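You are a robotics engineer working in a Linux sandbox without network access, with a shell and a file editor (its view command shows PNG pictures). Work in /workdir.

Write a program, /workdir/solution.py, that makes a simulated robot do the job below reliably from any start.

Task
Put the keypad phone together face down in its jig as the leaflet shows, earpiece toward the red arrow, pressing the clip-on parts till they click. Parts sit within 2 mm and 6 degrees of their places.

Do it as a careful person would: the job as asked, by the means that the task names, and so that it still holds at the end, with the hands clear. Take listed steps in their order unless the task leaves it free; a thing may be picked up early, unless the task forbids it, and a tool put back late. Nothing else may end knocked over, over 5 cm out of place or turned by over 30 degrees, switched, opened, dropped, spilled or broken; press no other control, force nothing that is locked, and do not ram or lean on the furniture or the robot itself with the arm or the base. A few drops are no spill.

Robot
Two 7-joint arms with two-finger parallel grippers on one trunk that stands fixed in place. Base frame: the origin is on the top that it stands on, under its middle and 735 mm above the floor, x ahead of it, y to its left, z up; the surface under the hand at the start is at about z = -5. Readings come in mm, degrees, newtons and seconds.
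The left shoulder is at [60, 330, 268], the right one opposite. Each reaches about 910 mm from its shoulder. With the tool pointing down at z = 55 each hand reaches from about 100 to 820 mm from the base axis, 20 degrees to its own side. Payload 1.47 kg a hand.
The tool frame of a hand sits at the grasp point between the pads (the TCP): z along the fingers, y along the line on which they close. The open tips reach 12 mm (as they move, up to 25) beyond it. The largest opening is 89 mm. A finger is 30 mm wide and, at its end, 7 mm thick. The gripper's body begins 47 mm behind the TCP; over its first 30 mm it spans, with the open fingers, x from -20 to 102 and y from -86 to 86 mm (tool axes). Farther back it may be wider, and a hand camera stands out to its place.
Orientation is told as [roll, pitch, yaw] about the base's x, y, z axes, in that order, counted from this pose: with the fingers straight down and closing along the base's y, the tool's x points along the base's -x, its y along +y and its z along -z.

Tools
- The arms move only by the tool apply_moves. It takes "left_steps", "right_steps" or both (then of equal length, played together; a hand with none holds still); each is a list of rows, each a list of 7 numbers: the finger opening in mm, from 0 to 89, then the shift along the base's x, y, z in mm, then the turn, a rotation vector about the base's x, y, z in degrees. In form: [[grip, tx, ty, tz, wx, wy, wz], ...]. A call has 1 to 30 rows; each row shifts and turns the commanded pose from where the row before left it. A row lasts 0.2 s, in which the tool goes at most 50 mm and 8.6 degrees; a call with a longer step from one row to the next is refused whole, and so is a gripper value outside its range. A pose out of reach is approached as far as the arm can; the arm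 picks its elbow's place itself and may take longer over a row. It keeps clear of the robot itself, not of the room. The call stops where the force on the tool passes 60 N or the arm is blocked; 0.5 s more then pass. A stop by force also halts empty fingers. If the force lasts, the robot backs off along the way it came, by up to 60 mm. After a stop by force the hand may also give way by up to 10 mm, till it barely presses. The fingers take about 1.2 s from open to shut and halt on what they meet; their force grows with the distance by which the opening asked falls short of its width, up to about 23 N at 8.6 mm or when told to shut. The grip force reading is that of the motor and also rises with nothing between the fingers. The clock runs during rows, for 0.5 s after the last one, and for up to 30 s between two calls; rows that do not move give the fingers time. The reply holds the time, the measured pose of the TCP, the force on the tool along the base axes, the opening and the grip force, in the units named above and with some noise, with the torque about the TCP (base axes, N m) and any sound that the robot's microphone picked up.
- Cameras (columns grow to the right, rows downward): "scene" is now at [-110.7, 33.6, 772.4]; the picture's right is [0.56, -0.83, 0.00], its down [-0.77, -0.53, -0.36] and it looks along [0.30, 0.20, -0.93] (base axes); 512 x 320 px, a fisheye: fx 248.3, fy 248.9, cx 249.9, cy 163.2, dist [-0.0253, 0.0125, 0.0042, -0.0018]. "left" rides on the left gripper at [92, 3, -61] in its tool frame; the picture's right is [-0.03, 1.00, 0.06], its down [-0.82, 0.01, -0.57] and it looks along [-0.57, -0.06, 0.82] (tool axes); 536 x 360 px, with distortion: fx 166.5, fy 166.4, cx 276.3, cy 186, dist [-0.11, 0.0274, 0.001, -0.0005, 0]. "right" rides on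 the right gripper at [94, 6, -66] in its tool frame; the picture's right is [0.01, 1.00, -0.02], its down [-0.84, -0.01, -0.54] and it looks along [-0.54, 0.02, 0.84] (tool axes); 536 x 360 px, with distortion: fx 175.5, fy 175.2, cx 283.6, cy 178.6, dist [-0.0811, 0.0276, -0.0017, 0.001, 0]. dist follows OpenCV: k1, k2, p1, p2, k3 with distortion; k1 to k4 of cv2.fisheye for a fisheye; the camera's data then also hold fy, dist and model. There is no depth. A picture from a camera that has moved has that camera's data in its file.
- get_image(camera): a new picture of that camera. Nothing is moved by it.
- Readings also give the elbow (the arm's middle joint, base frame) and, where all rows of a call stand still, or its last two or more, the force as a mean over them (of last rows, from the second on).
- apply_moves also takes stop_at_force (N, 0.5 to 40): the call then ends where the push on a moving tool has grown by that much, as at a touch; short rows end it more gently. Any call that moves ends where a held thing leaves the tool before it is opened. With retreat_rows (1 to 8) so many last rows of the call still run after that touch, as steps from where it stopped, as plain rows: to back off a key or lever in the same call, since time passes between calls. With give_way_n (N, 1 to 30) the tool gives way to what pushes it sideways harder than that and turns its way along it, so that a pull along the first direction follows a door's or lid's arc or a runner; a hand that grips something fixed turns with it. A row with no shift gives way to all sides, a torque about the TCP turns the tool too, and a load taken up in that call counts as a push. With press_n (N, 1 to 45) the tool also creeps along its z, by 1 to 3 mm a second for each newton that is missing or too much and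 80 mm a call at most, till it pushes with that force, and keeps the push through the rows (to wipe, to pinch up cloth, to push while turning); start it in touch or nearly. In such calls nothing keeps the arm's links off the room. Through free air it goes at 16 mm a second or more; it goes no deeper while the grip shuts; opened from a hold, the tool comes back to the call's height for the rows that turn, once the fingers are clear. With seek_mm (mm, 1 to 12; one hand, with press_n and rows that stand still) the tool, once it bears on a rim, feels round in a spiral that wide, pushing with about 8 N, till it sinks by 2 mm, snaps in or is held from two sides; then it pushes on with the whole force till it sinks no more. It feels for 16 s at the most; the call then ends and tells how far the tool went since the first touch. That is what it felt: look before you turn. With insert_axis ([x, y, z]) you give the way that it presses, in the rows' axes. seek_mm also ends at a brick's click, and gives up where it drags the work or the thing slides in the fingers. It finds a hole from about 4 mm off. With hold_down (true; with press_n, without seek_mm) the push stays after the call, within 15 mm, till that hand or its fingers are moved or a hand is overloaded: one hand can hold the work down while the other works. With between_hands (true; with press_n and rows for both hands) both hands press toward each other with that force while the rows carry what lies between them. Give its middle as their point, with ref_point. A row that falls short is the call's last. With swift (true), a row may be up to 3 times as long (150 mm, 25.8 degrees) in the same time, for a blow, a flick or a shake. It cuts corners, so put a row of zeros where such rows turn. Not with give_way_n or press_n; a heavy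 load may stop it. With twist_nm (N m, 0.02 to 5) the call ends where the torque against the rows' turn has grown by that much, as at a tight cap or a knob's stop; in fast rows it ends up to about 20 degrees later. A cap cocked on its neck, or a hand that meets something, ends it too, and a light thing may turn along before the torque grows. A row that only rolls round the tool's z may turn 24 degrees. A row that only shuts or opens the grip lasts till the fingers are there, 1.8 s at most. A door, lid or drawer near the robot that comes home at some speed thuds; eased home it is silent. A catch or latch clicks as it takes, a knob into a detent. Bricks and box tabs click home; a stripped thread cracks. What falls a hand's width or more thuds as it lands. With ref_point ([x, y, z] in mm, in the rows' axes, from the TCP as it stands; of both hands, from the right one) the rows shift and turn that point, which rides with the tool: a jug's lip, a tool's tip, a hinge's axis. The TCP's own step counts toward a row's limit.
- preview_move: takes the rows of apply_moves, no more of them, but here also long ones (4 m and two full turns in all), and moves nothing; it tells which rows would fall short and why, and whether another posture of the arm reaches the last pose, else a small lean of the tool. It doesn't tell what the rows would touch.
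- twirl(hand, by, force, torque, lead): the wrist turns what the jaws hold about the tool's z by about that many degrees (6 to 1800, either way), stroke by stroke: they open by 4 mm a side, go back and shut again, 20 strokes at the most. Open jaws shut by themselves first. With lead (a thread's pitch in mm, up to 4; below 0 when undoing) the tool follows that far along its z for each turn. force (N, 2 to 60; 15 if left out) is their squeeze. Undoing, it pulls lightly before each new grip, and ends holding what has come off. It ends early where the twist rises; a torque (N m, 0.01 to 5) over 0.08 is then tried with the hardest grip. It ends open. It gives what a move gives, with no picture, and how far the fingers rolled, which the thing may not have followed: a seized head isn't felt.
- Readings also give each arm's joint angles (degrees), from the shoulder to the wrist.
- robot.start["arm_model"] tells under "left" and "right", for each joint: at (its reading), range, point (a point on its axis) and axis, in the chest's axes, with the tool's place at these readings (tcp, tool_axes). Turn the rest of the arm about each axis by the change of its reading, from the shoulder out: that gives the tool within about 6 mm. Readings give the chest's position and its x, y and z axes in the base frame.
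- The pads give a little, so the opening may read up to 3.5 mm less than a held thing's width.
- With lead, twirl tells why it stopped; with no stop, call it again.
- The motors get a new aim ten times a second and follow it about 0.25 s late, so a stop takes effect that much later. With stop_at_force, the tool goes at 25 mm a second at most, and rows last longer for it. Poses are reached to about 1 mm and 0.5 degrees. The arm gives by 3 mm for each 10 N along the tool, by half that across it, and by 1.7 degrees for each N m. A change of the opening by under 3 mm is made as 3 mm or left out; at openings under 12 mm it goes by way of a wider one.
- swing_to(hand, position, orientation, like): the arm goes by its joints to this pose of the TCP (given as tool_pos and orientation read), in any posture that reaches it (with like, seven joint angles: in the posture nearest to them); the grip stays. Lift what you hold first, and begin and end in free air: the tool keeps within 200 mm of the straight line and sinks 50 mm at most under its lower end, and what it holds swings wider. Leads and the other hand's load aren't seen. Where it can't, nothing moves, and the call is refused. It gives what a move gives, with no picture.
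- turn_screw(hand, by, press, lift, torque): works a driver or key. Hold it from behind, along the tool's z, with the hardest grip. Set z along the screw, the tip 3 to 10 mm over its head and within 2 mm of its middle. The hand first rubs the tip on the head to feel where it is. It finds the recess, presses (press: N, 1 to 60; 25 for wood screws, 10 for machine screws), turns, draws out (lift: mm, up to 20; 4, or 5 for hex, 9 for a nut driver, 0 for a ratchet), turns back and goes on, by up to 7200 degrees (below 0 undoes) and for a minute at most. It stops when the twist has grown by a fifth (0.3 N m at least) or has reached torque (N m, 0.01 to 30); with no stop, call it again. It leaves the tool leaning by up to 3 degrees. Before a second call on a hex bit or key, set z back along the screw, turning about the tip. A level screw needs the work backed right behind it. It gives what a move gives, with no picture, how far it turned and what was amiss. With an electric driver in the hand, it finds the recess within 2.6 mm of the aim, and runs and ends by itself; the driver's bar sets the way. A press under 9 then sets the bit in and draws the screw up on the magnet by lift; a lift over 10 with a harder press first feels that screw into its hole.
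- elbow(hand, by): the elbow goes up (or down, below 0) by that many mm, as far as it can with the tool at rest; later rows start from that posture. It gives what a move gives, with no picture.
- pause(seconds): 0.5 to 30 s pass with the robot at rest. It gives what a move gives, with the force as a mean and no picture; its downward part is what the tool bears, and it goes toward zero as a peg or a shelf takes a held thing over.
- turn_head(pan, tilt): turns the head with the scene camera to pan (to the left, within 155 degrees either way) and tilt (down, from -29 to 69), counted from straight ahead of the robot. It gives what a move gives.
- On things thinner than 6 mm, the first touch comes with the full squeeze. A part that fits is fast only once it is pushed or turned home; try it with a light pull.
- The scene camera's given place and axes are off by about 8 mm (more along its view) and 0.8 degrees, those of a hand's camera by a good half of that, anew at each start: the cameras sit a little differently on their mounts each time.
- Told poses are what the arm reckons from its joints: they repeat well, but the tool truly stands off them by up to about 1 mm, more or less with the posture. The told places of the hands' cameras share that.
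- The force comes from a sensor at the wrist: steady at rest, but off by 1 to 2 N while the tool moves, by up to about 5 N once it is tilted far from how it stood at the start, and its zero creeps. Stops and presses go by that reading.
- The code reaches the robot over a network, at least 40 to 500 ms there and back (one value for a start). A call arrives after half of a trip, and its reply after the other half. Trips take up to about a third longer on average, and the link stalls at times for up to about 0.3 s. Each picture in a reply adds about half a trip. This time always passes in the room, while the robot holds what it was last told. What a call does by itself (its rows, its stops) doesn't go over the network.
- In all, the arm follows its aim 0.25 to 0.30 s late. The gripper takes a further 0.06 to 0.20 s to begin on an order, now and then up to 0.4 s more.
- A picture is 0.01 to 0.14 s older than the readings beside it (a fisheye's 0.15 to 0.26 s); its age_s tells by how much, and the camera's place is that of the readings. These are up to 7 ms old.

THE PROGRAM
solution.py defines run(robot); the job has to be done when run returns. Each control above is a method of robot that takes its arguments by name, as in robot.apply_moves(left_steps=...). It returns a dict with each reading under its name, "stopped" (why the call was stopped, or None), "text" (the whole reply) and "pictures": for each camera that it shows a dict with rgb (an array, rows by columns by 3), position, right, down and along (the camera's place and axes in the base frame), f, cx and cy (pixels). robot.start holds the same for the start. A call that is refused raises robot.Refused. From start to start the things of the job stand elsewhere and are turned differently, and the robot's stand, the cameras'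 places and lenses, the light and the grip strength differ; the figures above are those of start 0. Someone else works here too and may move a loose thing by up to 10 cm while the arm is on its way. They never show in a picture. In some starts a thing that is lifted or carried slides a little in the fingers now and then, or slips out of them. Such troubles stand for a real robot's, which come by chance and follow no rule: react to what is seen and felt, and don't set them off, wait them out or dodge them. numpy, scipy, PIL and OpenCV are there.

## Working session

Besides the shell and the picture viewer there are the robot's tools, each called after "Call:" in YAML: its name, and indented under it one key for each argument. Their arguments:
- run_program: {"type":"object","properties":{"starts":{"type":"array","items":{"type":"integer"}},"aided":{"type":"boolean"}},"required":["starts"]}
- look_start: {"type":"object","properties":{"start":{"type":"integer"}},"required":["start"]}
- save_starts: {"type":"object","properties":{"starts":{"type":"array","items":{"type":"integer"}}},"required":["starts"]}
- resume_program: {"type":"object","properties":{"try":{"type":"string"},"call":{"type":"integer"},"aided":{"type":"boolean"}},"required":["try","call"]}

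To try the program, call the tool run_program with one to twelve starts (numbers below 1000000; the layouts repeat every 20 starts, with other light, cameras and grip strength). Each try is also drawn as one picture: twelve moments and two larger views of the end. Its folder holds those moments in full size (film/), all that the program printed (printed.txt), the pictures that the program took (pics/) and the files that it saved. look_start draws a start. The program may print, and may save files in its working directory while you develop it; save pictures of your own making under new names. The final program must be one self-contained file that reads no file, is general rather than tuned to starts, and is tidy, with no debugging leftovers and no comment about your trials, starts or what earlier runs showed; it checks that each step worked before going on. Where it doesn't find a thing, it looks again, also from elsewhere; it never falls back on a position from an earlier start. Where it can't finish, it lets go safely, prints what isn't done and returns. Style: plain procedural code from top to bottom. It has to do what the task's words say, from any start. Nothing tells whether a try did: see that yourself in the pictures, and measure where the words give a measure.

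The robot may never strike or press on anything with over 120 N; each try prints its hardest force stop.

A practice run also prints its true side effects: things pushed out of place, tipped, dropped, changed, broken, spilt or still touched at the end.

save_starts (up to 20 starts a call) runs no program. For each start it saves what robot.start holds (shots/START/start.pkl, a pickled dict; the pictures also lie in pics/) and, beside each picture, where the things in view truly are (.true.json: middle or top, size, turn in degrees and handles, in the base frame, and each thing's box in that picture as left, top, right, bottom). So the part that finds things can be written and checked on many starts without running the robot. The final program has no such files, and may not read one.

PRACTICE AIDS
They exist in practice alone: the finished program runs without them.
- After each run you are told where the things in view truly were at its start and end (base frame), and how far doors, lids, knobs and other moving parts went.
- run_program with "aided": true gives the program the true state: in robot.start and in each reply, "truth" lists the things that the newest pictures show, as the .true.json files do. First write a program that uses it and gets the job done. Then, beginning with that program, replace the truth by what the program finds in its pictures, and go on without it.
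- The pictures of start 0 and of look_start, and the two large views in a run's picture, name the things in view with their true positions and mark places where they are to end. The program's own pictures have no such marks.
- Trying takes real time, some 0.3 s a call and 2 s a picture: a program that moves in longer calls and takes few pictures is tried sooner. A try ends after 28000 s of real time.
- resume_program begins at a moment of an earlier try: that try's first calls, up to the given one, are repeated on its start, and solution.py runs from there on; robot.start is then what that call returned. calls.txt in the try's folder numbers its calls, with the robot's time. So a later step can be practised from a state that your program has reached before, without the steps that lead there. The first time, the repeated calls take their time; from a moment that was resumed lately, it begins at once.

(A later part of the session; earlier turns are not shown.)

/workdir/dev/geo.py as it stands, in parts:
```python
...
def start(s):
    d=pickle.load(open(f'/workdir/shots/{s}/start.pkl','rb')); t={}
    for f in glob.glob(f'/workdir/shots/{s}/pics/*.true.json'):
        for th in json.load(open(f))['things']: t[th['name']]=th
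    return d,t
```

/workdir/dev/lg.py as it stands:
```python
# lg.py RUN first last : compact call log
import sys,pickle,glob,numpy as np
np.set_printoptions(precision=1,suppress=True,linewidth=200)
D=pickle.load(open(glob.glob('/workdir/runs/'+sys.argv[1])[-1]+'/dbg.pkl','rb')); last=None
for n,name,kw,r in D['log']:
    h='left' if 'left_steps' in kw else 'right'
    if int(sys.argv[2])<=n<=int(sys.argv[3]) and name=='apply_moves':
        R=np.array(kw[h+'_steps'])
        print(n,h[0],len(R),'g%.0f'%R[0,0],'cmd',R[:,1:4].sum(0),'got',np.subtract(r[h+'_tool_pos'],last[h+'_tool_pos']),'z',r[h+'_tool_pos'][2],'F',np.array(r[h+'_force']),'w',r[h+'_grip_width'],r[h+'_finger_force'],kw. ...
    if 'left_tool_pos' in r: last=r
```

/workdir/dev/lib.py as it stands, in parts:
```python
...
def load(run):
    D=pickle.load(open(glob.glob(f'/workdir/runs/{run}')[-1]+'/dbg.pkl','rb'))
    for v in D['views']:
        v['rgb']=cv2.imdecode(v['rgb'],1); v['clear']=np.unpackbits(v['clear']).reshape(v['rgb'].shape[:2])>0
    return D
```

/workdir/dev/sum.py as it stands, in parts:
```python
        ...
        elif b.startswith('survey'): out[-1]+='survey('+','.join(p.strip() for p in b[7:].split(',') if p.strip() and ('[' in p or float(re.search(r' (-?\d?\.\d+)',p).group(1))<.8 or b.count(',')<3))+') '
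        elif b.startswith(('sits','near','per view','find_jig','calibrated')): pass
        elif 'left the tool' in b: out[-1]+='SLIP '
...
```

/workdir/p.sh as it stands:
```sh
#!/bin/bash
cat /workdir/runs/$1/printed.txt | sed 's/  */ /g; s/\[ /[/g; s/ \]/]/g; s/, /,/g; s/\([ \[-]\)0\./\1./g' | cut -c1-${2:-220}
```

Call:
run_program:
  starts: [58,56,54,47,43,59]
  aided: true

```text
start 58: the program ran to its end; ended at 1320 s after 682 calls; force stops 0; side effects: none; picture: runs/026_start58/film.png
truly, at the start (base frame, mm): front shell middle [350.0, 62.0, 13.0], turned 90.0 degrees; display middle [293.0, 158.0, 11.0], turned -98.0 degrees; keypad middle [368.0, 155.0, 11.0], turned -87.0 degrees; round menu key middle [295.0, 229.0, 11.0], turned -92.0 degrees; green call key middle [350.0, 227.0, 11.0], turned -92.0 degrees; red call key middle [405.0, 225.0, 11.0], turned -92.0 degrees; earpiece middle [430.0, 154.0, 10.0], turned 73.0 degrees; green circuit board middle [322.0, -164.0, 9.0], turned -88.0 degrees; camera middle [443.0, -156.0, 10.0], turned -92.0 degrees; ringer speaker middle [448.0, -227.0, 10.0], turned 59.0 degrees; rear frame middle [329.0, -158.0, 15.0], turned 94.0 degrees; small battery middle [452.0, -311.0, 10.0], turned -175.0 degrees; orange back cover middle [312.0, -331.0, 12.0], turned 88.0 degrees; phone jig middle [366.0, -49.0, 9.0], turned -92.0 degrees; keypad phone leaflet middle [640.0, -57.0, 115.0], turned -92.0 degrees; keypad phone parts board middle [371.0, -49.0, 3.0], turned -92.0 degrees
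truly, at the end (base frame, mm): front shell middle [366.0, -49.0, 21.0], turned -92.0 degrees; earpiece middle [421.0, -50.0, 20.0], turned -92.0 degrees; green circuit board middle [366.0, -49.0, 25.0], turned -92.0 degrees; camera middle [413.0, -93.0, 18.0], turned -69.0 degrees; ringer speaker middle [324.0, -47.0, 28.0], turned 88.0 degrees; rear frame middle [472.0, 89.0, 6.0], turned -2.0 degrees; small battery middle [452.0, -311.0, 10.0], turned -175.0 degrees; orange back cover middle [312.0, -331.0, 12.0], turned 88.0 degrees
                                                                                                                                                                                                                                                                                                                                                                                                                                                                                                                                                                                                                                                                                                                                                                                                                                                                                                                                                                                                                                                                                                                                                                                                                                                                                                                                                                                                                                                                                                                                                                                                                                                                                                                                                                                                                                                                                                                             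                                                                                                                                                                                                                                                                                                                                                                                                                                                                                                                                                                                                                                           real 1477 cpu 205 views 149

start 56: the program ran to its end; ended at 1074 s after 617 calls; force stops 0; side effects: none; picture: runs/026_start56/film.png
truly, at the start (base frame, mm): front shell middle [277.0, 105.0, 12.0], turned -93.0 degrees; display middle [225.0, 227.0, 10.0], turned -179.0 degrees; keypad middle [303.0, 208.0, 10.0], turned -87.0 degrees; round menu key middle [231.0, 282.0, 10.0], turned -92.0 degrees; green call key middle [286.0, 280.0, 10.0], turned -92.0 degrees; red call key middle [341.0, 278.0, 10.0], turned -92.0 degrees; earpiece middle [368.0, 203.0, 9.0], turned 87.0 degrees; green circuit board middle [255.0, -103.0, 9.0], turned 88.0 degrees; camera middle [375.0, -102.0, 10.0], turned 109.0 degrees; ringer speaker middle [380.0, -173.0, 9.0], turned -86.0 degrees; rear frame middle [250.0, -282.0, 13.0], turned 89.0 degrees; small battery middle [376.0, -260.0, 10.0], turned 161.0 degrees; orange back cover middle [275.0, -199.0, 11.0], turned 90.0 degrees; keypad phone leaflet middle [574.0, -6.0, 116.0], turned -92.0 degrees; phone jig middle [301.0, 4.0, 8.0], turned -92.0 degrees; keypad phone parts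 board middle [306.0, 4.0, 2.0], turned -92.0 degrees
truly, at the end (base frame, mm): front shell middle [301.0, 4.0, 20.0], turned -92.0 degrees; camera middle [346.0, 2.0, 28.0], turned 88.0 degrees; ringer speaker middle [259.0, 6.0, 27.0], turned -92.0 degrees; rear frame middle [301.0, 4.0, 26.0], turned -92.0 degrees; small battery middle [303.0, 4.0, 31.0], turned -92.0 degrees; orange back cover middle [301.0, 4.0, 32.0], turned -92.0 degrees
                                                                                                                                                                                                                                                                                                                                                                                                                                                                                                                                                                                                                                                                                                                                                                                                                                                                                                                                                                                                                                                                                                                                                                                                                                                                                                                                                                                                                                                                                                                                                                                                                                                                                                                                                                                                                                                                                                                                                                                                                     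                                                                                                                                                                                                                                                                                                                                                                                                                                                                                                                                                     real 1692 cpu 55 views 99

start 54: the program ran to its end; ended at 1109 s after 685 calls; force stops 0; side effects: none; picture: runs/026_start54/film.png
truly, at the start (base frame, mm): front shell middle [252.0, 137.0, 18.0], turned 104.0 degrees; display middle [198.0, 229.0, 16.0], turned -91.0 degrees; keypad middle [273.0, 230.0, 16.0], turned -85.0 degrees; round menu key middle [198.0, 300.0, 16.0], turned -90.0 degrees; green call key middle [253.0, 301.0, 16.0], turned -90.0 degrees; red call key middle [308.0, 301.0, 16.0], turned -90.0 degrees; earpiece middle [337.0, 231.0, 15.0], turned 101.0 degrees; green circuit board middle [239.0, -92.0, 14.0], turned 101.0 degrees; camera middle [364.0, -77.0, 15.0], turned -80.0 degrees; ringer speaker middle [370.0, -149.0, 15.0], turned -82.0 degrees; rear frame middle [256.0, -173.0, 18.0], turned 94.0 degrees; small battery middle [369.0, -237.0, 15.0], turned 161.0 degrees; orange back cover middle [241.0, -263.0, 16.0], turned 90.0 degrees; keypad phone leaflet middle [554.0, 27.0, 126.0], turned -90.0 degrees; phone jig middle [279.0, 26.0, 13.0], turned -90.0 degrees; keypad phone parts board middle [284.0, 26.0, 7.0], turned -90.0 degrees
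truly, at the end (base frame, mm): front shell middle [279.0, 26.0, 26.0], turned -90.0 degrees; rear frame middle [279.0, 26.0, 31.0], turned -90.0 degrees; orange back cover middle [279.0, 26.0, 37.0], turned -90.0 degrees
                                                                                                                                                                                                                                                                                                                                                                                                                                                                                                                                                                                                                                                                                                                                                                                                                                                                                                                                                                                                                                                                                                                                                                                                                                                                                                                                                                                                                                                                                                                                                                                                                                                                                                                                                                                                                                                                                                                                                                                                                                                                                                                                                                                                                                                              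                                                                                                                                                                                                                                                                                                           real 1543 cpu 67 views 108

start 47: the program ran to its end; ended at 1266 s after 672 calls; force stops 0; side effects: none; picture: runs/026_start47/film.png
truly, at the start (base frame, mm): front shell middle [261.0, 136.0, 17.0], turned 86.0 degrees; display middle [215.0, 213.0, 15.0], turned -98.0 degrees; keypad middle [290.0, 211.0, 15.0], turned -87.0 degrees; round menu key middle [217.0, 284.0, 15.0], turned -92.0 degrees; green call key middle [272.0, 283.0, 15.0], turned -92.0 degrees; red call key middle [327.0, 281.0, 15.0], turned -92.0 degrees; earpiece middle [355.0, 211.0, 14.0], turned 99.0 degrees; green circuit board middle [248.0, -100.0, 13.0], turned 69.0 degrees; camera middle [362.0, -100.0, 14.0], turned 87.0 degrees; ringer speaker middle [370.0, -176.0, 14.0], turned -102.0 degrees; rear frame middle [252.0, -188.0, 18.0], turned 90.0 degrees; small battery middle [366.0, -258.0, 14.0], turned -34.0 degrees; orange back cover middle [248.0, -279.0, 16.0], turned 85.0 degrees; keypad phone leaflet middle [561.0, -2.0, 119.0], turned -92.0 degrees; phone jig middle [288.0, 7.0, 13.0], turned -92.0 degrees; keypad phone parts board middle [293.0, 7.0, 7.0], turned -92.0 degrees
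truly, at the end (base frame, mm): front shell middle [289.0, 7.0, 25.0], turned -92.0 degrees; rear frame middle [289.0, 7.0, 30.0], turned -92.0 degrees; orange back cover middle [289.0, 7.0, 36.0], turned -92.0 degrees
                                                                                                                                                                                                                                                                                                                                                                                                                                                                                                                                                                                                                                                                                                                                                                                                                                                                                                                                                                                                                                                                                                                                                                                                                                                                                                                                                                                                                                                                                                                                                                                                                                                                                                                                                                                                                                                                                                                                                                                                                                                                                                                                                                                                                                                                 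                                                                                                                                                                                                                                                                                                        real 1639 cpu 84 views 119

start 43: the program ran to its end; ended at 1328 s after 711 calls; force stops 0; side effects: none; picture: runs/026_start43/film.png
truly, at the start (base frame, mm): front shell middle [316.0, 119.0, 18.0], turned 91.0 degrees; display middle [285.0, 223.0, 16.0], turned -102.0 degrees; keypad middle [360.0, 214.0, 16.0], turned -91.0 degrees; round menu key middle [293.0, 293.0, 16.0], turned -96.0 degrees; green call key middle [348.0, 287.0, 16.0], turned -96.0 degrees; red call key middle [402.0, 281.0, 16.0], turned -96.0 degrees; earpiece middle [426.0, 209.0, 15.0], turned -120.0 degrees; green circuit board middle [295.0, -95.0, 14.0], turned 77.0 degrees; camera middle [410.0, -102.0, 15.0], turned -96.0 degrees; ringer speaker middle [408.0, -175.0, 15.0], turned 119.0 degrees; rear frame middle [280.0, -183.0, 18.0], turned 84.0 degrees; small battery middle [399.0, -258.0, 15.0], turned -9.0 degrees; orange back cover middle [270.0, -271.0, 16.0], turned 84.0 degrees; keypad phone leaflet middle [614.0, -19.0, 120.0], turned -96.0 degrees; phone jig middle [342.0, 11.0, 13.0], turned -96.0 degrees; keypad phone parts board middle [347.0, 10.0, 7.0], turned -96.0 degrees
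truly, at the end (base frame, mm): front shell middle [333.0, 35.0, 26.0], turned -109.0 degrees; display middle [360.0, 25.0, 24.0], turned -110.0 degrees; keypad middle [301.0, 46.0, 24.0], turned -109.0 degrees; round menu key middle [329.0, 36.0, 24.0], turned -109.0 degrees; green call key middle [323.0, 20.0, 24.0], turned -111.0 degrees; red call key middle [336.0, 53.0, 24.0], turned -109.0 degrees; earpiece middle [385.0, 16.0, 25.0], turned 70.0 degrees; green circuit board middle [333.0, 35.0, 30.0], turned -109.0 degrees; camera middle [375.0, 20.0, 33.0], turned -110.0 degrees; ringer speaker middle [293.0, 49.0, 33.0], turned 70.0 degrees; rear frame middle [288.0, 12.0, 32.0], turned -150.0 degrees; small battery middle [398.0, -256.0, 15.0], turned -9.0 degrees; orange back cover middle [269.0, -269.0, 16.0], turned 84.0 degrees
                                                                                                                                                                                                                                                                                                                                                                                                                                                                                                                                                                                                                                                                                                                                                                                                                                                                                                                                                                                                                                                                                                                                                                                                                                                                                                                                                                                                                                                                                                                                                                                                      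                                                                                                                                                                                                                                                                                                                                                                                                                                                                                                                                                                                                                                                                                                                                                                                                                                                                                                                                                                  real 1565 cpu 150 views 179

start 59: the program ran to its end; ended at 943 s after 608 calls; force stops 0; side effects: none; picture: runs/026_start59/film.png
truly, at the start (base frame, mm): front shell middle [329.0, 85.0, 17.0], turned 100.0 degrees; display middle [275.0, 181.0, 15.0], turned 174.0 degrees; keypad middle [338.0, 181.0, 15.0], turned -79.0 degrees; round menu key middle [256.0, 244.0, 15.0], turned -84.0 degrees; green call key middle [311.0, 250.0, 15.0], turned -84.0 degrees; red call key middle [366.0, 256.0, 15.0], turned -84.0 degrees; earpiece middle [400.0, 187.0, 14.0], turned 99.0 degrees; green circuit board middle [340.0, -142.0, 13.0], turned 94.0 degrees; camera middle [456.0, -115.0, 14.0], turned -96.0 degrees; ringer speaker middle [475.0, -183.0, 14.0], turned 86.0 degrees; rear frame middle [348.0, -224.0,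 18.0], turned 96.0 degrees; small battery middle [485.0, -276.0, 14.0], turned -10.0 degrees; orange back cover middle [364.0, -315.0, 15.0], turned 94.0 degrees; phone jig middle [366.0, -21.0, 13.0], turned -84.0 degrees; keypad phone parts board middle [371.0, -20.0, 7.0], turned -84.0 degrees; keypad phone leaflet middle [647.0, 1.0, 126.0], turned -84.0 degrees
truly, at the end (base frame, mm): front shell middle [366.0, -21.0, 25.0], turned -84.0 degrees; green circuit board middle [366.0, -21.0, 29.0], turned -84.0 degrees; ringer speaker middle [324.0, -26.0, 32.0], turned 96.0 degrees; rear frame middle [366.0, -21.0, 30.0], turned -84.0 degrees; small battery middle [368.0, -21.0, 35.0], turned -84.0 degrees; orange back cover middle [366.0, -21.0, 36.0], turned -84.0 degrees
                                                                                                                                                                                                                                                                                                                                                                                                                                                                                                                                                                                                                                                                                                                                                                                                                                                                                                                                                                                                                                                                                                                                                                                                                                                                                                                                                                                                                                                                                                                                                                                                                                                                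                                                                                                                                                                                                                                                                                                                                                                                                                                                                                                                                                                                                                                                                                                                                                                                                                                                                                                          real 1449 cpu 69 views 97
```

```bash
cd /workdir && sed -i "s/('sits','near','per view','find_jig','calibrated')/('sits','near','per view','find_jig','calibrated','elbow')/" dev/sum.py; python3 dev/sum.py '026*' 420 78; grep -h elbow runs/026*/printed.txt | cut -c1-110 | head -12; grep -c elbow runs/026*/printed.txt
```

```text
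026_start43 
67 v21 front : c L.89 g s(.88 .74) d2.4 d3. d2.7 d3.2 d2.8 d2.4 d2.6 d3. L.85 g s(.85 .71) d3. d.2 L.97 p.4 
241 v46 keypad: L.89 g s(.92 .89) d2.9 d3.4 d3.3 d3.3 d3.3 d3.2 d3.1 d3.4 L.91 p.1 
483 v78 rear f: R.81 g SLIP setdown(0 cost 74) SLIP CHECKFAIL <rear frame: the jig is nowhere to be seen> CHECKFAIL <rear frame: the jig is nowhere to be seen> CHECKFAIL <rear frame: the jig is nowhere to be seen> CHECKFAIL <rear frame: the jig is nowhere to be seen> CHECKFAIL <rear frame: the jig is nowhere to be seen> CHECKFAIL <rear frame: the j ...  no success in 16 attempts). Not put in: rear frame, battery, back c> 
708 v178 parkin: <real 1565 cpu 150 views 179> 
026_start47 
3 v-1 lookin: <cal .78 [1.9 6.4 6.6 -.1 .3 .]> <cal .76 [-3. -.9 -3.4 -.3 .5 .]> survey(circuit .78) 
263 v52 displa: c <display: the right hand fell short of its aim> c R.76 g s(.79 .74) d.2 R.84 p-.2 
310 v61 earpie: <earpiece: stopped in row 15 (right hand): the arm was blocked (forearm on something outsid> c L.89 g s(.67 .79) d.3 L.9 p. 
503 v88 batter: c R.93 g SLIP setdown(0 cost 23) c R.23 R.24 survey(battery .97) c L.92 lay(18 38 9.2 0) g setdown(9 cost 28) L.96 g s(.86 .72) d1.5 L.77 p1.3 SNAP F13.5 p.2 
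633 v113 back c: L.81 g s(.69 .75) d1.7 L.88 p1.3 SNAP F7.8 p.3 <The phone is put together.> 
669 v118 parkin: <real 1639 cpu 84 views 119> 
026_start54 
67 v21 front : c L.88 g s(.90 .77) d3.3 d3.1 d3. d2.8 d2.6 d2.8 d3.2 d2.8 L.9 p2. lay(8 56 5.7 0) g setdown(-1 cost 130) L.97 g s(.89 .75) d3. d3.1 d2.9 d2.5 d.2 L.96 p.3 
625 v100 back c: c L.85 g s(.83 .82) d4.9 d1.7 L.92 p2.1 SNAP F35.8 p.7 <The phone is put together.> 
681 v107 parkin: <real 1543 cpu 67 views 108> 
026_start56 
378 v71 ringer: L.99 g s(.89 .92) d1.2 d1.3 d1.3 d3. d1.3 d1.3 d1. d1.2 L.95 p1.1 SNAP F34.5 p-.2 
578 v93 back c: R.83 g s(.80 .85) d1.8 R.93 p1.7 SNAP F11.3 p.4 <The phone is put together.> 
613 v98 parkin: <real 1692 cpu 55 views 99> 
026_start58 
3 v-1 lookin: survey(front s .75,red cal .97 [.5 1.5 -4.6 .1 .4 .],circuit .54 [9.8 -23.1 12.5 176.7 20.8 .]) 
326 v66 circui: survey(circuit .58 [3.9 217. -3.1 4. 24.3 .]) L.25 L.22 survey(circuit .51 [15.2 254.5 5.1 2.1 26.3 .]) L.88 lay(26 56 10.8 10) g setdown(4 cost 80) <circuit board: the circuit board is nowhere to be seen> survey(circuit .88) c R.78 g s(.91 .71) d.4 R.82 p. 
532 v114 camera: R.95 g SLIP c R.95 R.95 <push camera right [-9.23 -20.52] cost 26> <camera: the right hand fell short of its aim> c R.95 <push camera left [7.87 -21.08] cost 53> <camera: the left hand fell short of its aim> c L.97 <push camera left [-8.99 -20.63] cost 51> <camera: the left hand fell short of its aim> c L.97 <push camera left [20.5 ... success in 16 attempts). Not put in: camera, rear frame, battery, ba> 
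672 v148 parkin: <parking: the left hand fell short of its aim> <parking: the left hand fell short of its aim> <parking: the left hand fell short of its aim> <The hands could not be taken clear.> <real 1477 cpu 205 views 149> 
026_start59 
149 v33 green : L.93 g s(.70 .34) d4.5 d2.2 d2.3 d2.2 d2.3 d2.2 d4.4 d2.3 L.87 p.1 
568 v91 back c: R.85 g s(.73 .8) d4.7 d1.4 R.88 p2.1 SNAP F8.7 p.7 <The phone is put together.> 
604 v96 parkin: <real 1449 cpu 69 views 97> 
[1 v-1] elbow left [66.1, 435.9, 546.0] [34.2, 374.1, 561.0] [-0.1 -0.1  0. ]
[330 v57] elbow left [96.9, 438.2, 543.1] [83.0, 380.9, 560.0] [-0.  -0.1 -0.5]
[604 v129] elbow right [195.0, -542.0, 427.9] [61.9, -416.0, 552.8] [ 0.   0.1 -0.5]
[619 v136] elbow right [77.0, -437.9, 545.0] [34.0, -377.0, 561.0] [-0.1  0.1  0.2]
[634 v143] elbow right [77.0, -435.1, 546.0] [27.1, -363.0, 562.0] [-0.2  0.  -0.4]
[649 v150] elbow right [77.9, -435.0, 545.9] [34.8, -375.0, 560.9] [-0.  -0.1 -0.2]
[664 v157] elbow right [77.1, -435.9, 546.0] [26.1, -360.9, 562.1] [-0.3  0.  -0.4]
[679 v164] elbow right [76.0, -433.2, 546.9] [27.0, -362.9, 562.2] [-0.3 -0.1  0.1]
[694 v171] elbow right [76.1, -438.0, 544.9] [38.0, -384.0, 560.0] [ 0.   0.1 -0. ]
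[709 v178] elbow right [77.0, -435.9, 546.0] [28.1, -366.2, 562.0] [-0.2 -0.1 -0.3]
[1 v-1] elbow left [65.8, 433.2, 547.0] [30.0, 364.0, 562.0] [-0.2 -0.2 -0.4]
[314 v61] elbow right [28.0, -531.8, 484.0] [1.0, -351.0, 558.9] [-0.1  0.  -0.1]
runs/026_start43/printed.txt:10
runs/026_start47/printed.txt:8
runs/026_start54/printed.txt:3
runs/026_start56/printed.txt:3
runs/026_start58/printed.txt:12
runs/026_start59/printed.txt:3
```

```bash
cd /workdir && cat > dev/ev.py <<'E'
# ev.py RUN : calls that were stopped or fell short
import sys,pickle,glob,numpy as np
np.set_printoptions(precision=0,suppress=True,linewidth=200)
for d in sorted(glob.glob('/workdir/runs/'+sys.argv[1])):
  D=pickle.load(open(d+'/dbg.pkl','rb')); k=0
  for n,name,kw,r in D['log']:
    h='left' if 'left_steps' in kw else 'right'
    if name=='apply_moves' and ('out of reach' in r['text'] or (r['stopped'] and 'as much as was asked' not in r['text'])):
        k+=1
        if k>int(sys.argv[2] if len(sys.argv)>2 else 6): break
        R=np.array(kw[h+'_steps']); why=[l for l in r['text'].split('\n') if 'out of reach' in l]
        print(d[-8:],n,h[0],len(R),'cmd',R[:,1:].sum(0),'at',np.array(r[h+'_tool_pos']),np.array(r[h+'_orientation']),'j',np.array(r[h+'_joint angles']),'e',np.array(r[h+'_elbow']),(why[0].split('can: ')[1] if why else r['stopped'])[:150])
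E
python3 dev/ev.py '026*' 7
```

```text
_start43 500 r 25 cmd [ 63. 195.  16.   0.   0. 180.] at [335. -18.  64.] [ -0.  -0. -34.] j [ 39.   7.  10. 139.  -2.  34. -96.] e [ 122. -269.  553.] stopped in row 21 (right hand): the held thing left the tool; the commanded pose is now the measured one
_start43 502 r 19 cmd [-99. 201. -20.   0.  -0. -63.] at [312.  30.  67.] [ -0.  -0. -50.] j [ 44.  10.  11. 134.  -4.  36. -72.] e [ 127. -251.  547.] stopped in row 6 (right hand): the held thing left the tool; the commanded pose is now the measured one
_start47 272 r 9 cmd [-132.  215.  -12.    0.    0.   -6.] at [165. 207.  65.] [  0.   0. 172.] j [ 38.  37.  46. 108. -34.  51. 109.] e [ 197. -174.  481.] row 7 (row 7: the arm would meet the other arm; short by 18.0 mm and 0.0 degrees)
_start47 313 r 15 cmd [ 103. -446.  200.    0.    0.  -68.] at [ 417. -423.  363.] [  -0.    0. -157.] j [-111.   49.  128.  112.  -37.  101.   -0.] e [  28. -532.  484.] stopped in row 15 (right hand): the arm was blocked (forearm on something outside); the commanded pose is now the measured one
_start47 526 r 22 cmd [-75. 266.  26.   0.   0. -58.] at [313. -77.  62.] [  -0.    0. -164.] j [-104.    3.  148.  152.   -3.   31.   32.] e [  94. -308.  563.] stopped in row 15 (right hand): the held thing left the tool; the commanded pose is now the measured one
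_start58 547 r 10 cmd [-32. 106.  14.   0.  -0.   0.] at [418. -73.  58.] [  0.   0. 178.] j [-94. -18. 130. 134.  22.  37.  21.] e [ 109. -212.  537.] stopped in row 8 (right hand): the held thing left the tool; the commanded pose is now the measured one
_start58 564 r 19 cmd [-584.  283.    0.    0.    0.  135.] at [19. 97. 71.] [  0.  -0. -68.] j [-53.  -9. 149. 137.   8.  36. -22.] e [  28. -242.  551.] row 12 (row 12: the arm would meet the robot's body; short by 21.0 mm and 4.0 degrees)
_start58 577 l 27 cmd [-562. -763. -299.    0.    0. -140.] at [ 60.  -8. 177.] [ 0.  0. 71.] j [ -6. -95.  61. 140.  70. 112. -78.] e [-228.  254.  268.] row 17 (row 17: the arm would meet the robot's body; short by 39.0 mm and 5.0 degrees)
_start58 589 l 30 cmd [-591.  278.    0.    0.    0. -224.] at [57. 74. 71.] [-0. -0. 66.] j [ 61. -30.  37. 170.  28.  39. -43.] e [-21. 410. 543.] row 18 (row 18: the arm would meet the robot's body; short by 13.0 mm and 4.0 degrees)
_start58 601 l 19 cmd [-146. -283.    0.    0.    0. -135.] at [ 273. -360.   71.] [-0. -0. 72.] j [ 68.  79.  35.  19. -34.  86. -30.] e [144.  45. 281.] row 17 (row 17: the arm is stretched; short by 15.0 mm and 6.0 degrees)
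_start58 637 l 27 cmd [-561. -772. -299.    0.    0.   41.] at [ 13. -82. 152.] [   0.    0. -170.] j [ 24. -15.  71. 135.  18.  51.  93.] e [-13. 308. 556.] row 19 (row 19: the arm would meet the robot's body; short by 33.0 mm and 1.0 degrees)
_start58 657 l 18 cmd [ 516. -309.    0.   -0.    0.   45.] at [-24.  81.  71.] [  0.  -0. 169.] j [107. -24.   3. 170.   2.  34.  96.] e [ 78. 399. 557.] row 5 (row 5: the arm would meet the robot's body; short by 13.0 mm and 1.0 degrees)
```

```bash
cd /workdir && ./p.sh 026_start43 200 | grep -A14 '== rear'; python3 dev/lg.py 026_start43 494 506 60
```

```text
[483 v78] == rear frame
[490 v80] locate rear frame right .81 [. -.6 .9 -.5 .4 .] foot 7.84 
[498 v80] grip right 55.9 [.6 .7 .3] 1.0
rear frame: stopped in row 21 (right hand): the held thing left the tool; the commanded pose is now the measured one
[500 v80] set down rear frame [-159.45 -125.] pitch 0 cost 74
rear frame: stopped in row 6 (right hand): the held thing left the tool; the commanded pose is now the measured one
[509 v82] check failed right jig .23 [-.3 -.1 1.]
[511 v83] find_jig [.34 .34 .34 .33 .32 .32] [.59 .34 .38 .58 .39 .35] [95.4 67.3 21.5 102.5 .1 .]
[513 v84] find_jig [.36 .36 .33 .33 .33 .33] [.37 .33 .28 .49 .3 .29] [-79.4 -163.1 8.7 102.3 .3 .]
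[515 v85] find_jig [.39 .38 .35 .35 .35 .35] [.43 .39 .54 .45 .56 .33] [-86.6 -130.4 .2 -77.7 .1 .]
[517 v86] find_jig [.38 .38 .38 .38 .37 .36] [.43 .47 .45 .41 .43 .51] [-39. 210.5 12.6 -77.2 .6 .]
[519 v87] find_jig [.45 .42 .42 .41 .4 .38] [.5 .46 .45 .43 .44 .43] [94.5 -102.4 -.1 102.5 .1 .]
rear frame: the jig is nowhere to be seen
[523 v89] check failed right jig .24 [-.1 -.2 .7]
[525 v90] find_jig [.34 .34 .34 .33 .32 .32] [.6 .37 .35 .4 .38 .38] [95.4 67.2 21.7 102.4 .1 .]
494 r 10 g61 cmd [  0.   -0.  -23.2] got [ -0.2   0.  -23.3] z 35.1 F [-0.2  0.2  0.2] w 60.8 0.1 4 
495 r 1 g61 cmd [0.2 0.2 2.9] got [ 0.  -0.1  3.4] z 38.5 F [-0.5  0.2  0.1] w 60.8 0.1  
496 r 2 g61 cmd [ 0.  0. -3.] got [-0.1  0.  -3.6] z 34.9 F [-0.2  0.5  0.2] w 60.8 0.1 4 
497 r 1 g0 cmd [0. 0. 0.] got [-0.1 -0.1  0.1] z 35.0 F [-0.5  0.6  0.8] w 55.9 27.1  
498 r 2 g0 cmd [0. 0. 0.] got [0. 0. 0.] z 35.0 F [-0.3  0.6  0.6] w 55.9 27.2  
499 r 4 g0 cmd [ 0.   0.  12.2] got [ 0.9  0.2 12.2] z 47.2 F [-0.1  0.3  0.3] w 55.9 27.1 6 
500 r 25 g0 cmd [ 63.2 195.3  16. ] got [ 54.3 165.9  16.9] z 64.1 F [0.1 0.  1.7] w 1.9 21.3  stopped in row 21 (right hand): the held thing left the tool
501 r 1 g0 cmd [0.  0.  0.3] got [0.7 0.5 0.5] z 64.6 F [0.9 1.2 2.4] w 0.0 22.7 6 
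502 r 19 g0 cmd [-98.9 201.3 -20.3] got [-23.1  47.4   2.7] z 67.3 F [0.1 0.5 2. ] w 0.0 22.1  stopped in row 6 (right hand): the held thing left the tool;
503 r 1 g6 cmd [0. 0. 0.] got [0.9 0.7 0. ] z 67.3 F [0.5 0.2 1. ] w 6.1 0.0  
504 r 5 g6 cmd [ 0.   0.  21.2] got [-0.4 -0.6 21.1] z 88.4 F [-0.2  0.2 -0.1] w 6.1 0.0  
505 r 8 g89 cmd [ 57.6 -21.8 -11.5] got [ 57.8 -21.6 -11.5] z 76.9 F [-0.3  0.4  0. ] w 88.9 0.2  
506 r 2 g89 cmd [ 0.   0.  -0.6] got [0. 0. 0.] z 76.9 F [-0.3  0.4  0.1] w 88.9 0.1  
```

```bash
cd /workdir && python3 - <<'E'
import pickle,glob,numpy as np
np.set_printoptions(precision=0,suppress=True,linewidth=200)
for d in sorted(glob.glob('/workdir/runs/026*')):
    D=pickle.load(open(d+'/dbg.pkl','rb')); L=[(n,r) for n,_,_,r in D['log'] if 'right_elbow' in r and (n<540 or '58' not in d)]
    for h,o,sh in (('right','left',(60,330)),('left','right',(60,-330))):
        n,r=min(L,key=lambda e:np.linalg.norm(np.subtract(e[1][h+'_tool_pos'][:2],sh)))
        dist=np.linalg.norm(np.subtract(r[h+'_tool_pos'][:2],sh))
        if dist<230: print(d[-2:],n,h,round(dist),np.array(r[h+'_tool_pos']),r[h+'_orientation'][2],'other j',np.array(r[o+'_joint angles']),np.array(r[o+'_elbow']))
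    for h in ('left','right'): print('   parked',h,sorted({tuple(int(round(a,-1)) for a in r[h+'_joint angles'][:3]) for n,r in L if r[h+'_tool_pos'][2]>360}))
print(D['log'][3][3]['text'][:0]); 
st=pickle.load(open('/workdir/shots/0/start.pkl','rb')); print([j['range'] for j in st['arm_model']['left']['joints']] if 'joints' in st['arm_model']['left'] else st['arm_model']['left'])
E
grep -h "check " runs/026*/printed.txt runs/024*/printed.txt | grep -v failed | awk '{print $6}' | sort | head -12 | tr '\n' ' '; ./p.sh 026_start58 200 | grep -A8 '== camera'
```

```text
   parked left [(-150, 20, 140), (0, -20, -20)]
   parked right [(-150, 30, 140), (0, -20, -20), (20, -20, -30)]
47 272 right 162 [165. 207.  65.] 172.5 other j [-16. -17.  -6. 111.  -2.  86. -41.] [ 25. 326. 564.]
47 635 left 159 [ 210. -275.   76.] 174.4 other j [-146.   26.  142.  112.  -16.   89.  -21.] [  -0. -409.  549.]
   parked left [(-160, 20, 150), (-120, 40, 130), (-110, 50, 130), (-20, -20, -10), (-10, -20, -10), (0, -20, -10)]
   parked right [(-170, 20, 160), (-150, 30, 140), (-110, 50, 130), (-10, -20, 0), (0, -20, -20)]
54 286 right 141 [198. 300.  45.] -57.5 other j [-14. -17.  -8. 110.  -2.  86. -41.] [ 26. 329. 564.]
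54 634 left 156 [ 200. -261.   65.] 179.8 other j [-119.   41.  128.  110.  -31.   97.   -7.] [  15. -495.  512.]
   parked left [(-20, -20, -10), (-20, -20, 0), (-10, -20, -10), (0, -20, -20)]
   parked right [(-160, 20, 150), (-120, 40, 130), (-30, -20, 10), (-10, -20, -10)]
56 193 right 177 [230. 282.  35.] -92.3 other j [-19. -16.  -3. 110.  -1.  86. -42.] [ 28. 322. 564.]
56 484 left 189 [ 224. -237.   70.] 178.8 other j [ -4. -19. -10. 113.  -3.  87. -34.] [  11. -336.  562.]
   parked left [(-160, 20, 150), (-150, 20, 140), (-120, 40, 130), (-110, 50, 130), (-20, -20, 0), (10, -20, -30)]
   parked right [(-20, -20, 0), (0, -20, -10), (10, -20, -20)]
   parked left [(-80, -30, 40), (-70, -20, 30), (-50, -20, 30), (-10, -20, -10), (0, -20, -20)]
   parked right [(-170, 20, 160), (-160, 20, 150), (-150, 20, 150), (-120, 40, 130), (-110, 50, 130), (-30, -20, 10), (-10, -20, 0)]
59 209 right 214 [256. 243.  76.] -83.1 other j [-24. -17.   1. 111.   0.  86. -43.] [ 29. 316. 564.]
   parked left [(-170, 20, 150), (-160, 20, 150), (-110, 50, 130), (-20, -20, 0), (0, -20, -20)]
   parked right [(-20, -20, 0), (-10, -20, -10), (10, -20, -20)]

{'at': [40.34, -32.44, -27.16, 131.35, -14.47, 78.56, -160.13], 'range': [[-175.0, 175.0], [-116.0, 118.0], [-175.0, 175.0], [-3.0, 181.0], [-175.0, 175.0], [-95.0, 178.0], [-175.0, 175.0]], 'point': [[60.0, 330.0, 0.0], [60.0, 330.0, 0.0], [-59.8, 431.7, 247.3], [-14.2, 424.5, 272.4], [322.1, 323.6, 277.7], [322.1, 323.6, 277.7], [393.4, 297.8, 180.6]], 'axis': [[0.0, 0.0, -1.0], [0.6473, 0.7622, 0.0], [0.4089, -0.3472, -0.8439], [0.2822, 0.9276, -0.2449], [-0.9216, 0.333, 0.1993], [0.3399, 0.9405, 0.0], [0.001, -0.0003, 1.0]], 'slides': [False, False, False, False, False, False, False], 'tcp': [393.3, 297.8, 30.8], 'tool_axes': [[-1.0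, -0.0001, 0.001], [-0.0001, 1.0, 0.0003], [-0.001, 0.0003, -1.0]]}
0.77 0.79 0.80 0.82 0.83 0.83 0.84 0.84 0.85 0.87 0.87 0.88 [532 v114] == camera
[539 v116] locate camera right .95 [.4 -.3 1. -.4 4.3 .] foot 8.48 
[545 v116] grip right 12.0 [-.3 .2 -.] 1.0
camera: stopped in row 8 (right hand): the held thing left the tool; the commanded pose is now the measured one
[554 v118] check right jig .91 [.2 .3 .]
[558 v120] near .09 [-5.4 23.6 15.7 -20.7 2.1 .]
[558 v120] locate camera right .95 [.6 -. .9 89.4 4.4 .] foot 16.38 jig .85 [-.2 -.1 -.]
[562 v122] locate camera right .95 [.3 -.3 .4 .2 3.9 .] foot 15.92 jig .88 [.1 -.1 .1]
[562 v122] push camera right [-9.23 -20.52] cost 26
```

```bash
cd /workdir && ./p.sh 026_start54 130 | grep -A28 '== front' | grep -v 'near\|set down\|lay out'; ./p.sh 026_start43 130 | grep -A20 '== front';  ./p.sh 026_start59 130 | grep -A13 '== green'
```

```text
[67 v21] == front shell
[71 v23] check left jig .95 [-. -.1 -.]
[77 v25] locate front shell left .88 [. .6 -.5 .1 .2 .] foot 8.13 
[87 v25] grip left 56.0 [-. -.1 .4] 1.0
[91 v26] sight jig .90 [-.2 .4 .1] held [-. .2 -. .2 . -.1] [.77 .76] [-.1 .2 -.5 -.1 .1 .]
[93 v26] dab [. .] [-.2 .3 3.3] .0
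[95 v26] dab [.2 -.2] [.4 -.6 3.1] .0
[97 v26] dab [.3 .] [.2 -.3 3.] .0
[99 v26] dab [-.5 -.2] [-1. -.2 2.8] .0
[101 v26] dab [.5 .2] [.7 .5 2.6] .0
[103 v26] dab [-.3 -.1] [-1. .1 2.8] .0
[105 v26] dab [-.2 -.2] [-.1 -.6 3.2] .0
[107 v26] dab [.1 .2] [. .1 2.8] .0
[115 v28] locate front shell left .9 [.2 -.6 .2 .1 1.5 1.] foot 17.8 jig .94 [.2 . -.]
[115 v28] sits? [.07 .59 1.8 1.45 -.07 .04]
[119 v28] pat [-.3 .2 2.]
[128 v28] grip left 56.0 [.8 -.2 .3] .0
[143 v30] locate front shell left .97 [.7 -.1 -.4 -.4 .1 .] foot .23 
[153 v30] grip left 56.0 [. -.4 .3] .0
[157 v31] sight jig .89 [. -.1 .] held [.2 .2 -. .2 .1 -.1] [.75 .76] [-.2 .1 .3 -.1 .1 .]
[159 v31] dab [. .] [.4 -.2 3.] .0
[161 v31] dab [-.3 .] [-.4 .4 3.1] .0
[163 v31] dab [-.2 -.2] [-.3 .1 2.9] .0
[165 v31] dab [-.3 -.4] [-. -.4 2.5] .0
[167 v31] dab [.5 .4] [.4 .5 .2] .0
[175 v33] locate front shell left .96 [.3 .4 -.3 .2 .4 .] foot 16.34 jig .96 [-.2 .1 -.]
[67 v21] == front shell
[71 v23] check left jig .95 [.2 . -.1]
[77 v25] locate front shell left .89 [1. -.6 -.8 .6 .1 .] foot 8.49 
[83 v25] grip left 55.9 [.3 .1 .5] 1.0
[87 v26] sight jig .88 [.1 . .1] held [.1 -.1 .1 .2 -.2 -.1] [.74 .74] [-.3 -.2 -1.2 .3 .3 .]
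[89 v26] dab [. .] [.3 -.2 2.4] .0
[91 v26] dab [-.2 .1] [-. .9 3.] .0
[93 v26] dab [-.3 .] [-1. -.1 2.7] .0
[95 v26] dab [-.2 .1] [.1 .6 3.2] .0
[97 v26] dab [-.2 .] [-1. . 2.8] .0
[99 v26] dab [-.2 .] [.4 -.4 2.4] .0
[101 v26] dab [-.2 .] [.3 .1 2.6] .0
[103 v26] dab [-.3 -.1] [-.7 .4 3.] .0
[111 v28] locate front shell left .85 [-.2 .3 -1.4 .3 .2 .] foot 18.91 jig .92 [-.1 .1 -.1]
[111 v28] sits? [-3.22 .71 2.91 . -. .53]
[118 v28] grip left 55.9 [-.2 .2 .2] 1.0
[120 v29] sight jig .85 [-.1 .2 .] held [.1 .2 .1 .2 .2 .] [.71 .71] [-.3 -.1 -1.5 .4 .1 .]
[122 v29] dab [. .] [-.7 -.5 3.] .0
[124 v29] dab [.1 .] [.3 -. .2] .0
[132 v31] locate front shell left .97 [-.2 -.1 -1.3 -.2 .3 .] foot 16.03 jig .94 [-.1 -.3 .]
[132 v31] sits? [-.46 -.04 -. . -. -.01]
[149 v33] == green call key
[156 v35] locate green call key left .93 [-.1 -.2 .2 -1.2 1. .] foot 8.34 
[162 v35] grip left 12.0 [-.8 .6 -.2] .0
[166 v36] sight jig .70 [-.5 . -.3] held [.1 -. -. . . .] [.34 .47] [.4 -.4 1.3 -.2 .1 .]
[168 v36] dab [. .] [.9 .2 4.5] 2.1
[170 v36] dab [. .] [.1 .5 2.2] 2.1
[172 v36] dab [. .] [.3 -.5 2.3] 2.1
[174 v36] dab [. .] [.3 -.4 2.2] 2.1
[176 v36] dab [. .] [.2 -.5 2.3] 2.1
[178 v36] dab [. .] [.2 .7 2.2] 2.1
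[180 v36] dab [. .] [-.3 -.5 4.4] 2.1
[182 v36] dab [. .1] [-. .7 2.3] 2.1
[190 v38] locate green call key left .87 [.5 .7 .1 .2 1.7 .] foot 16.22 jig .83 [-.1 -.3 .1]
[190 v38] sits? [.07 -.06 -. . . .78]
```

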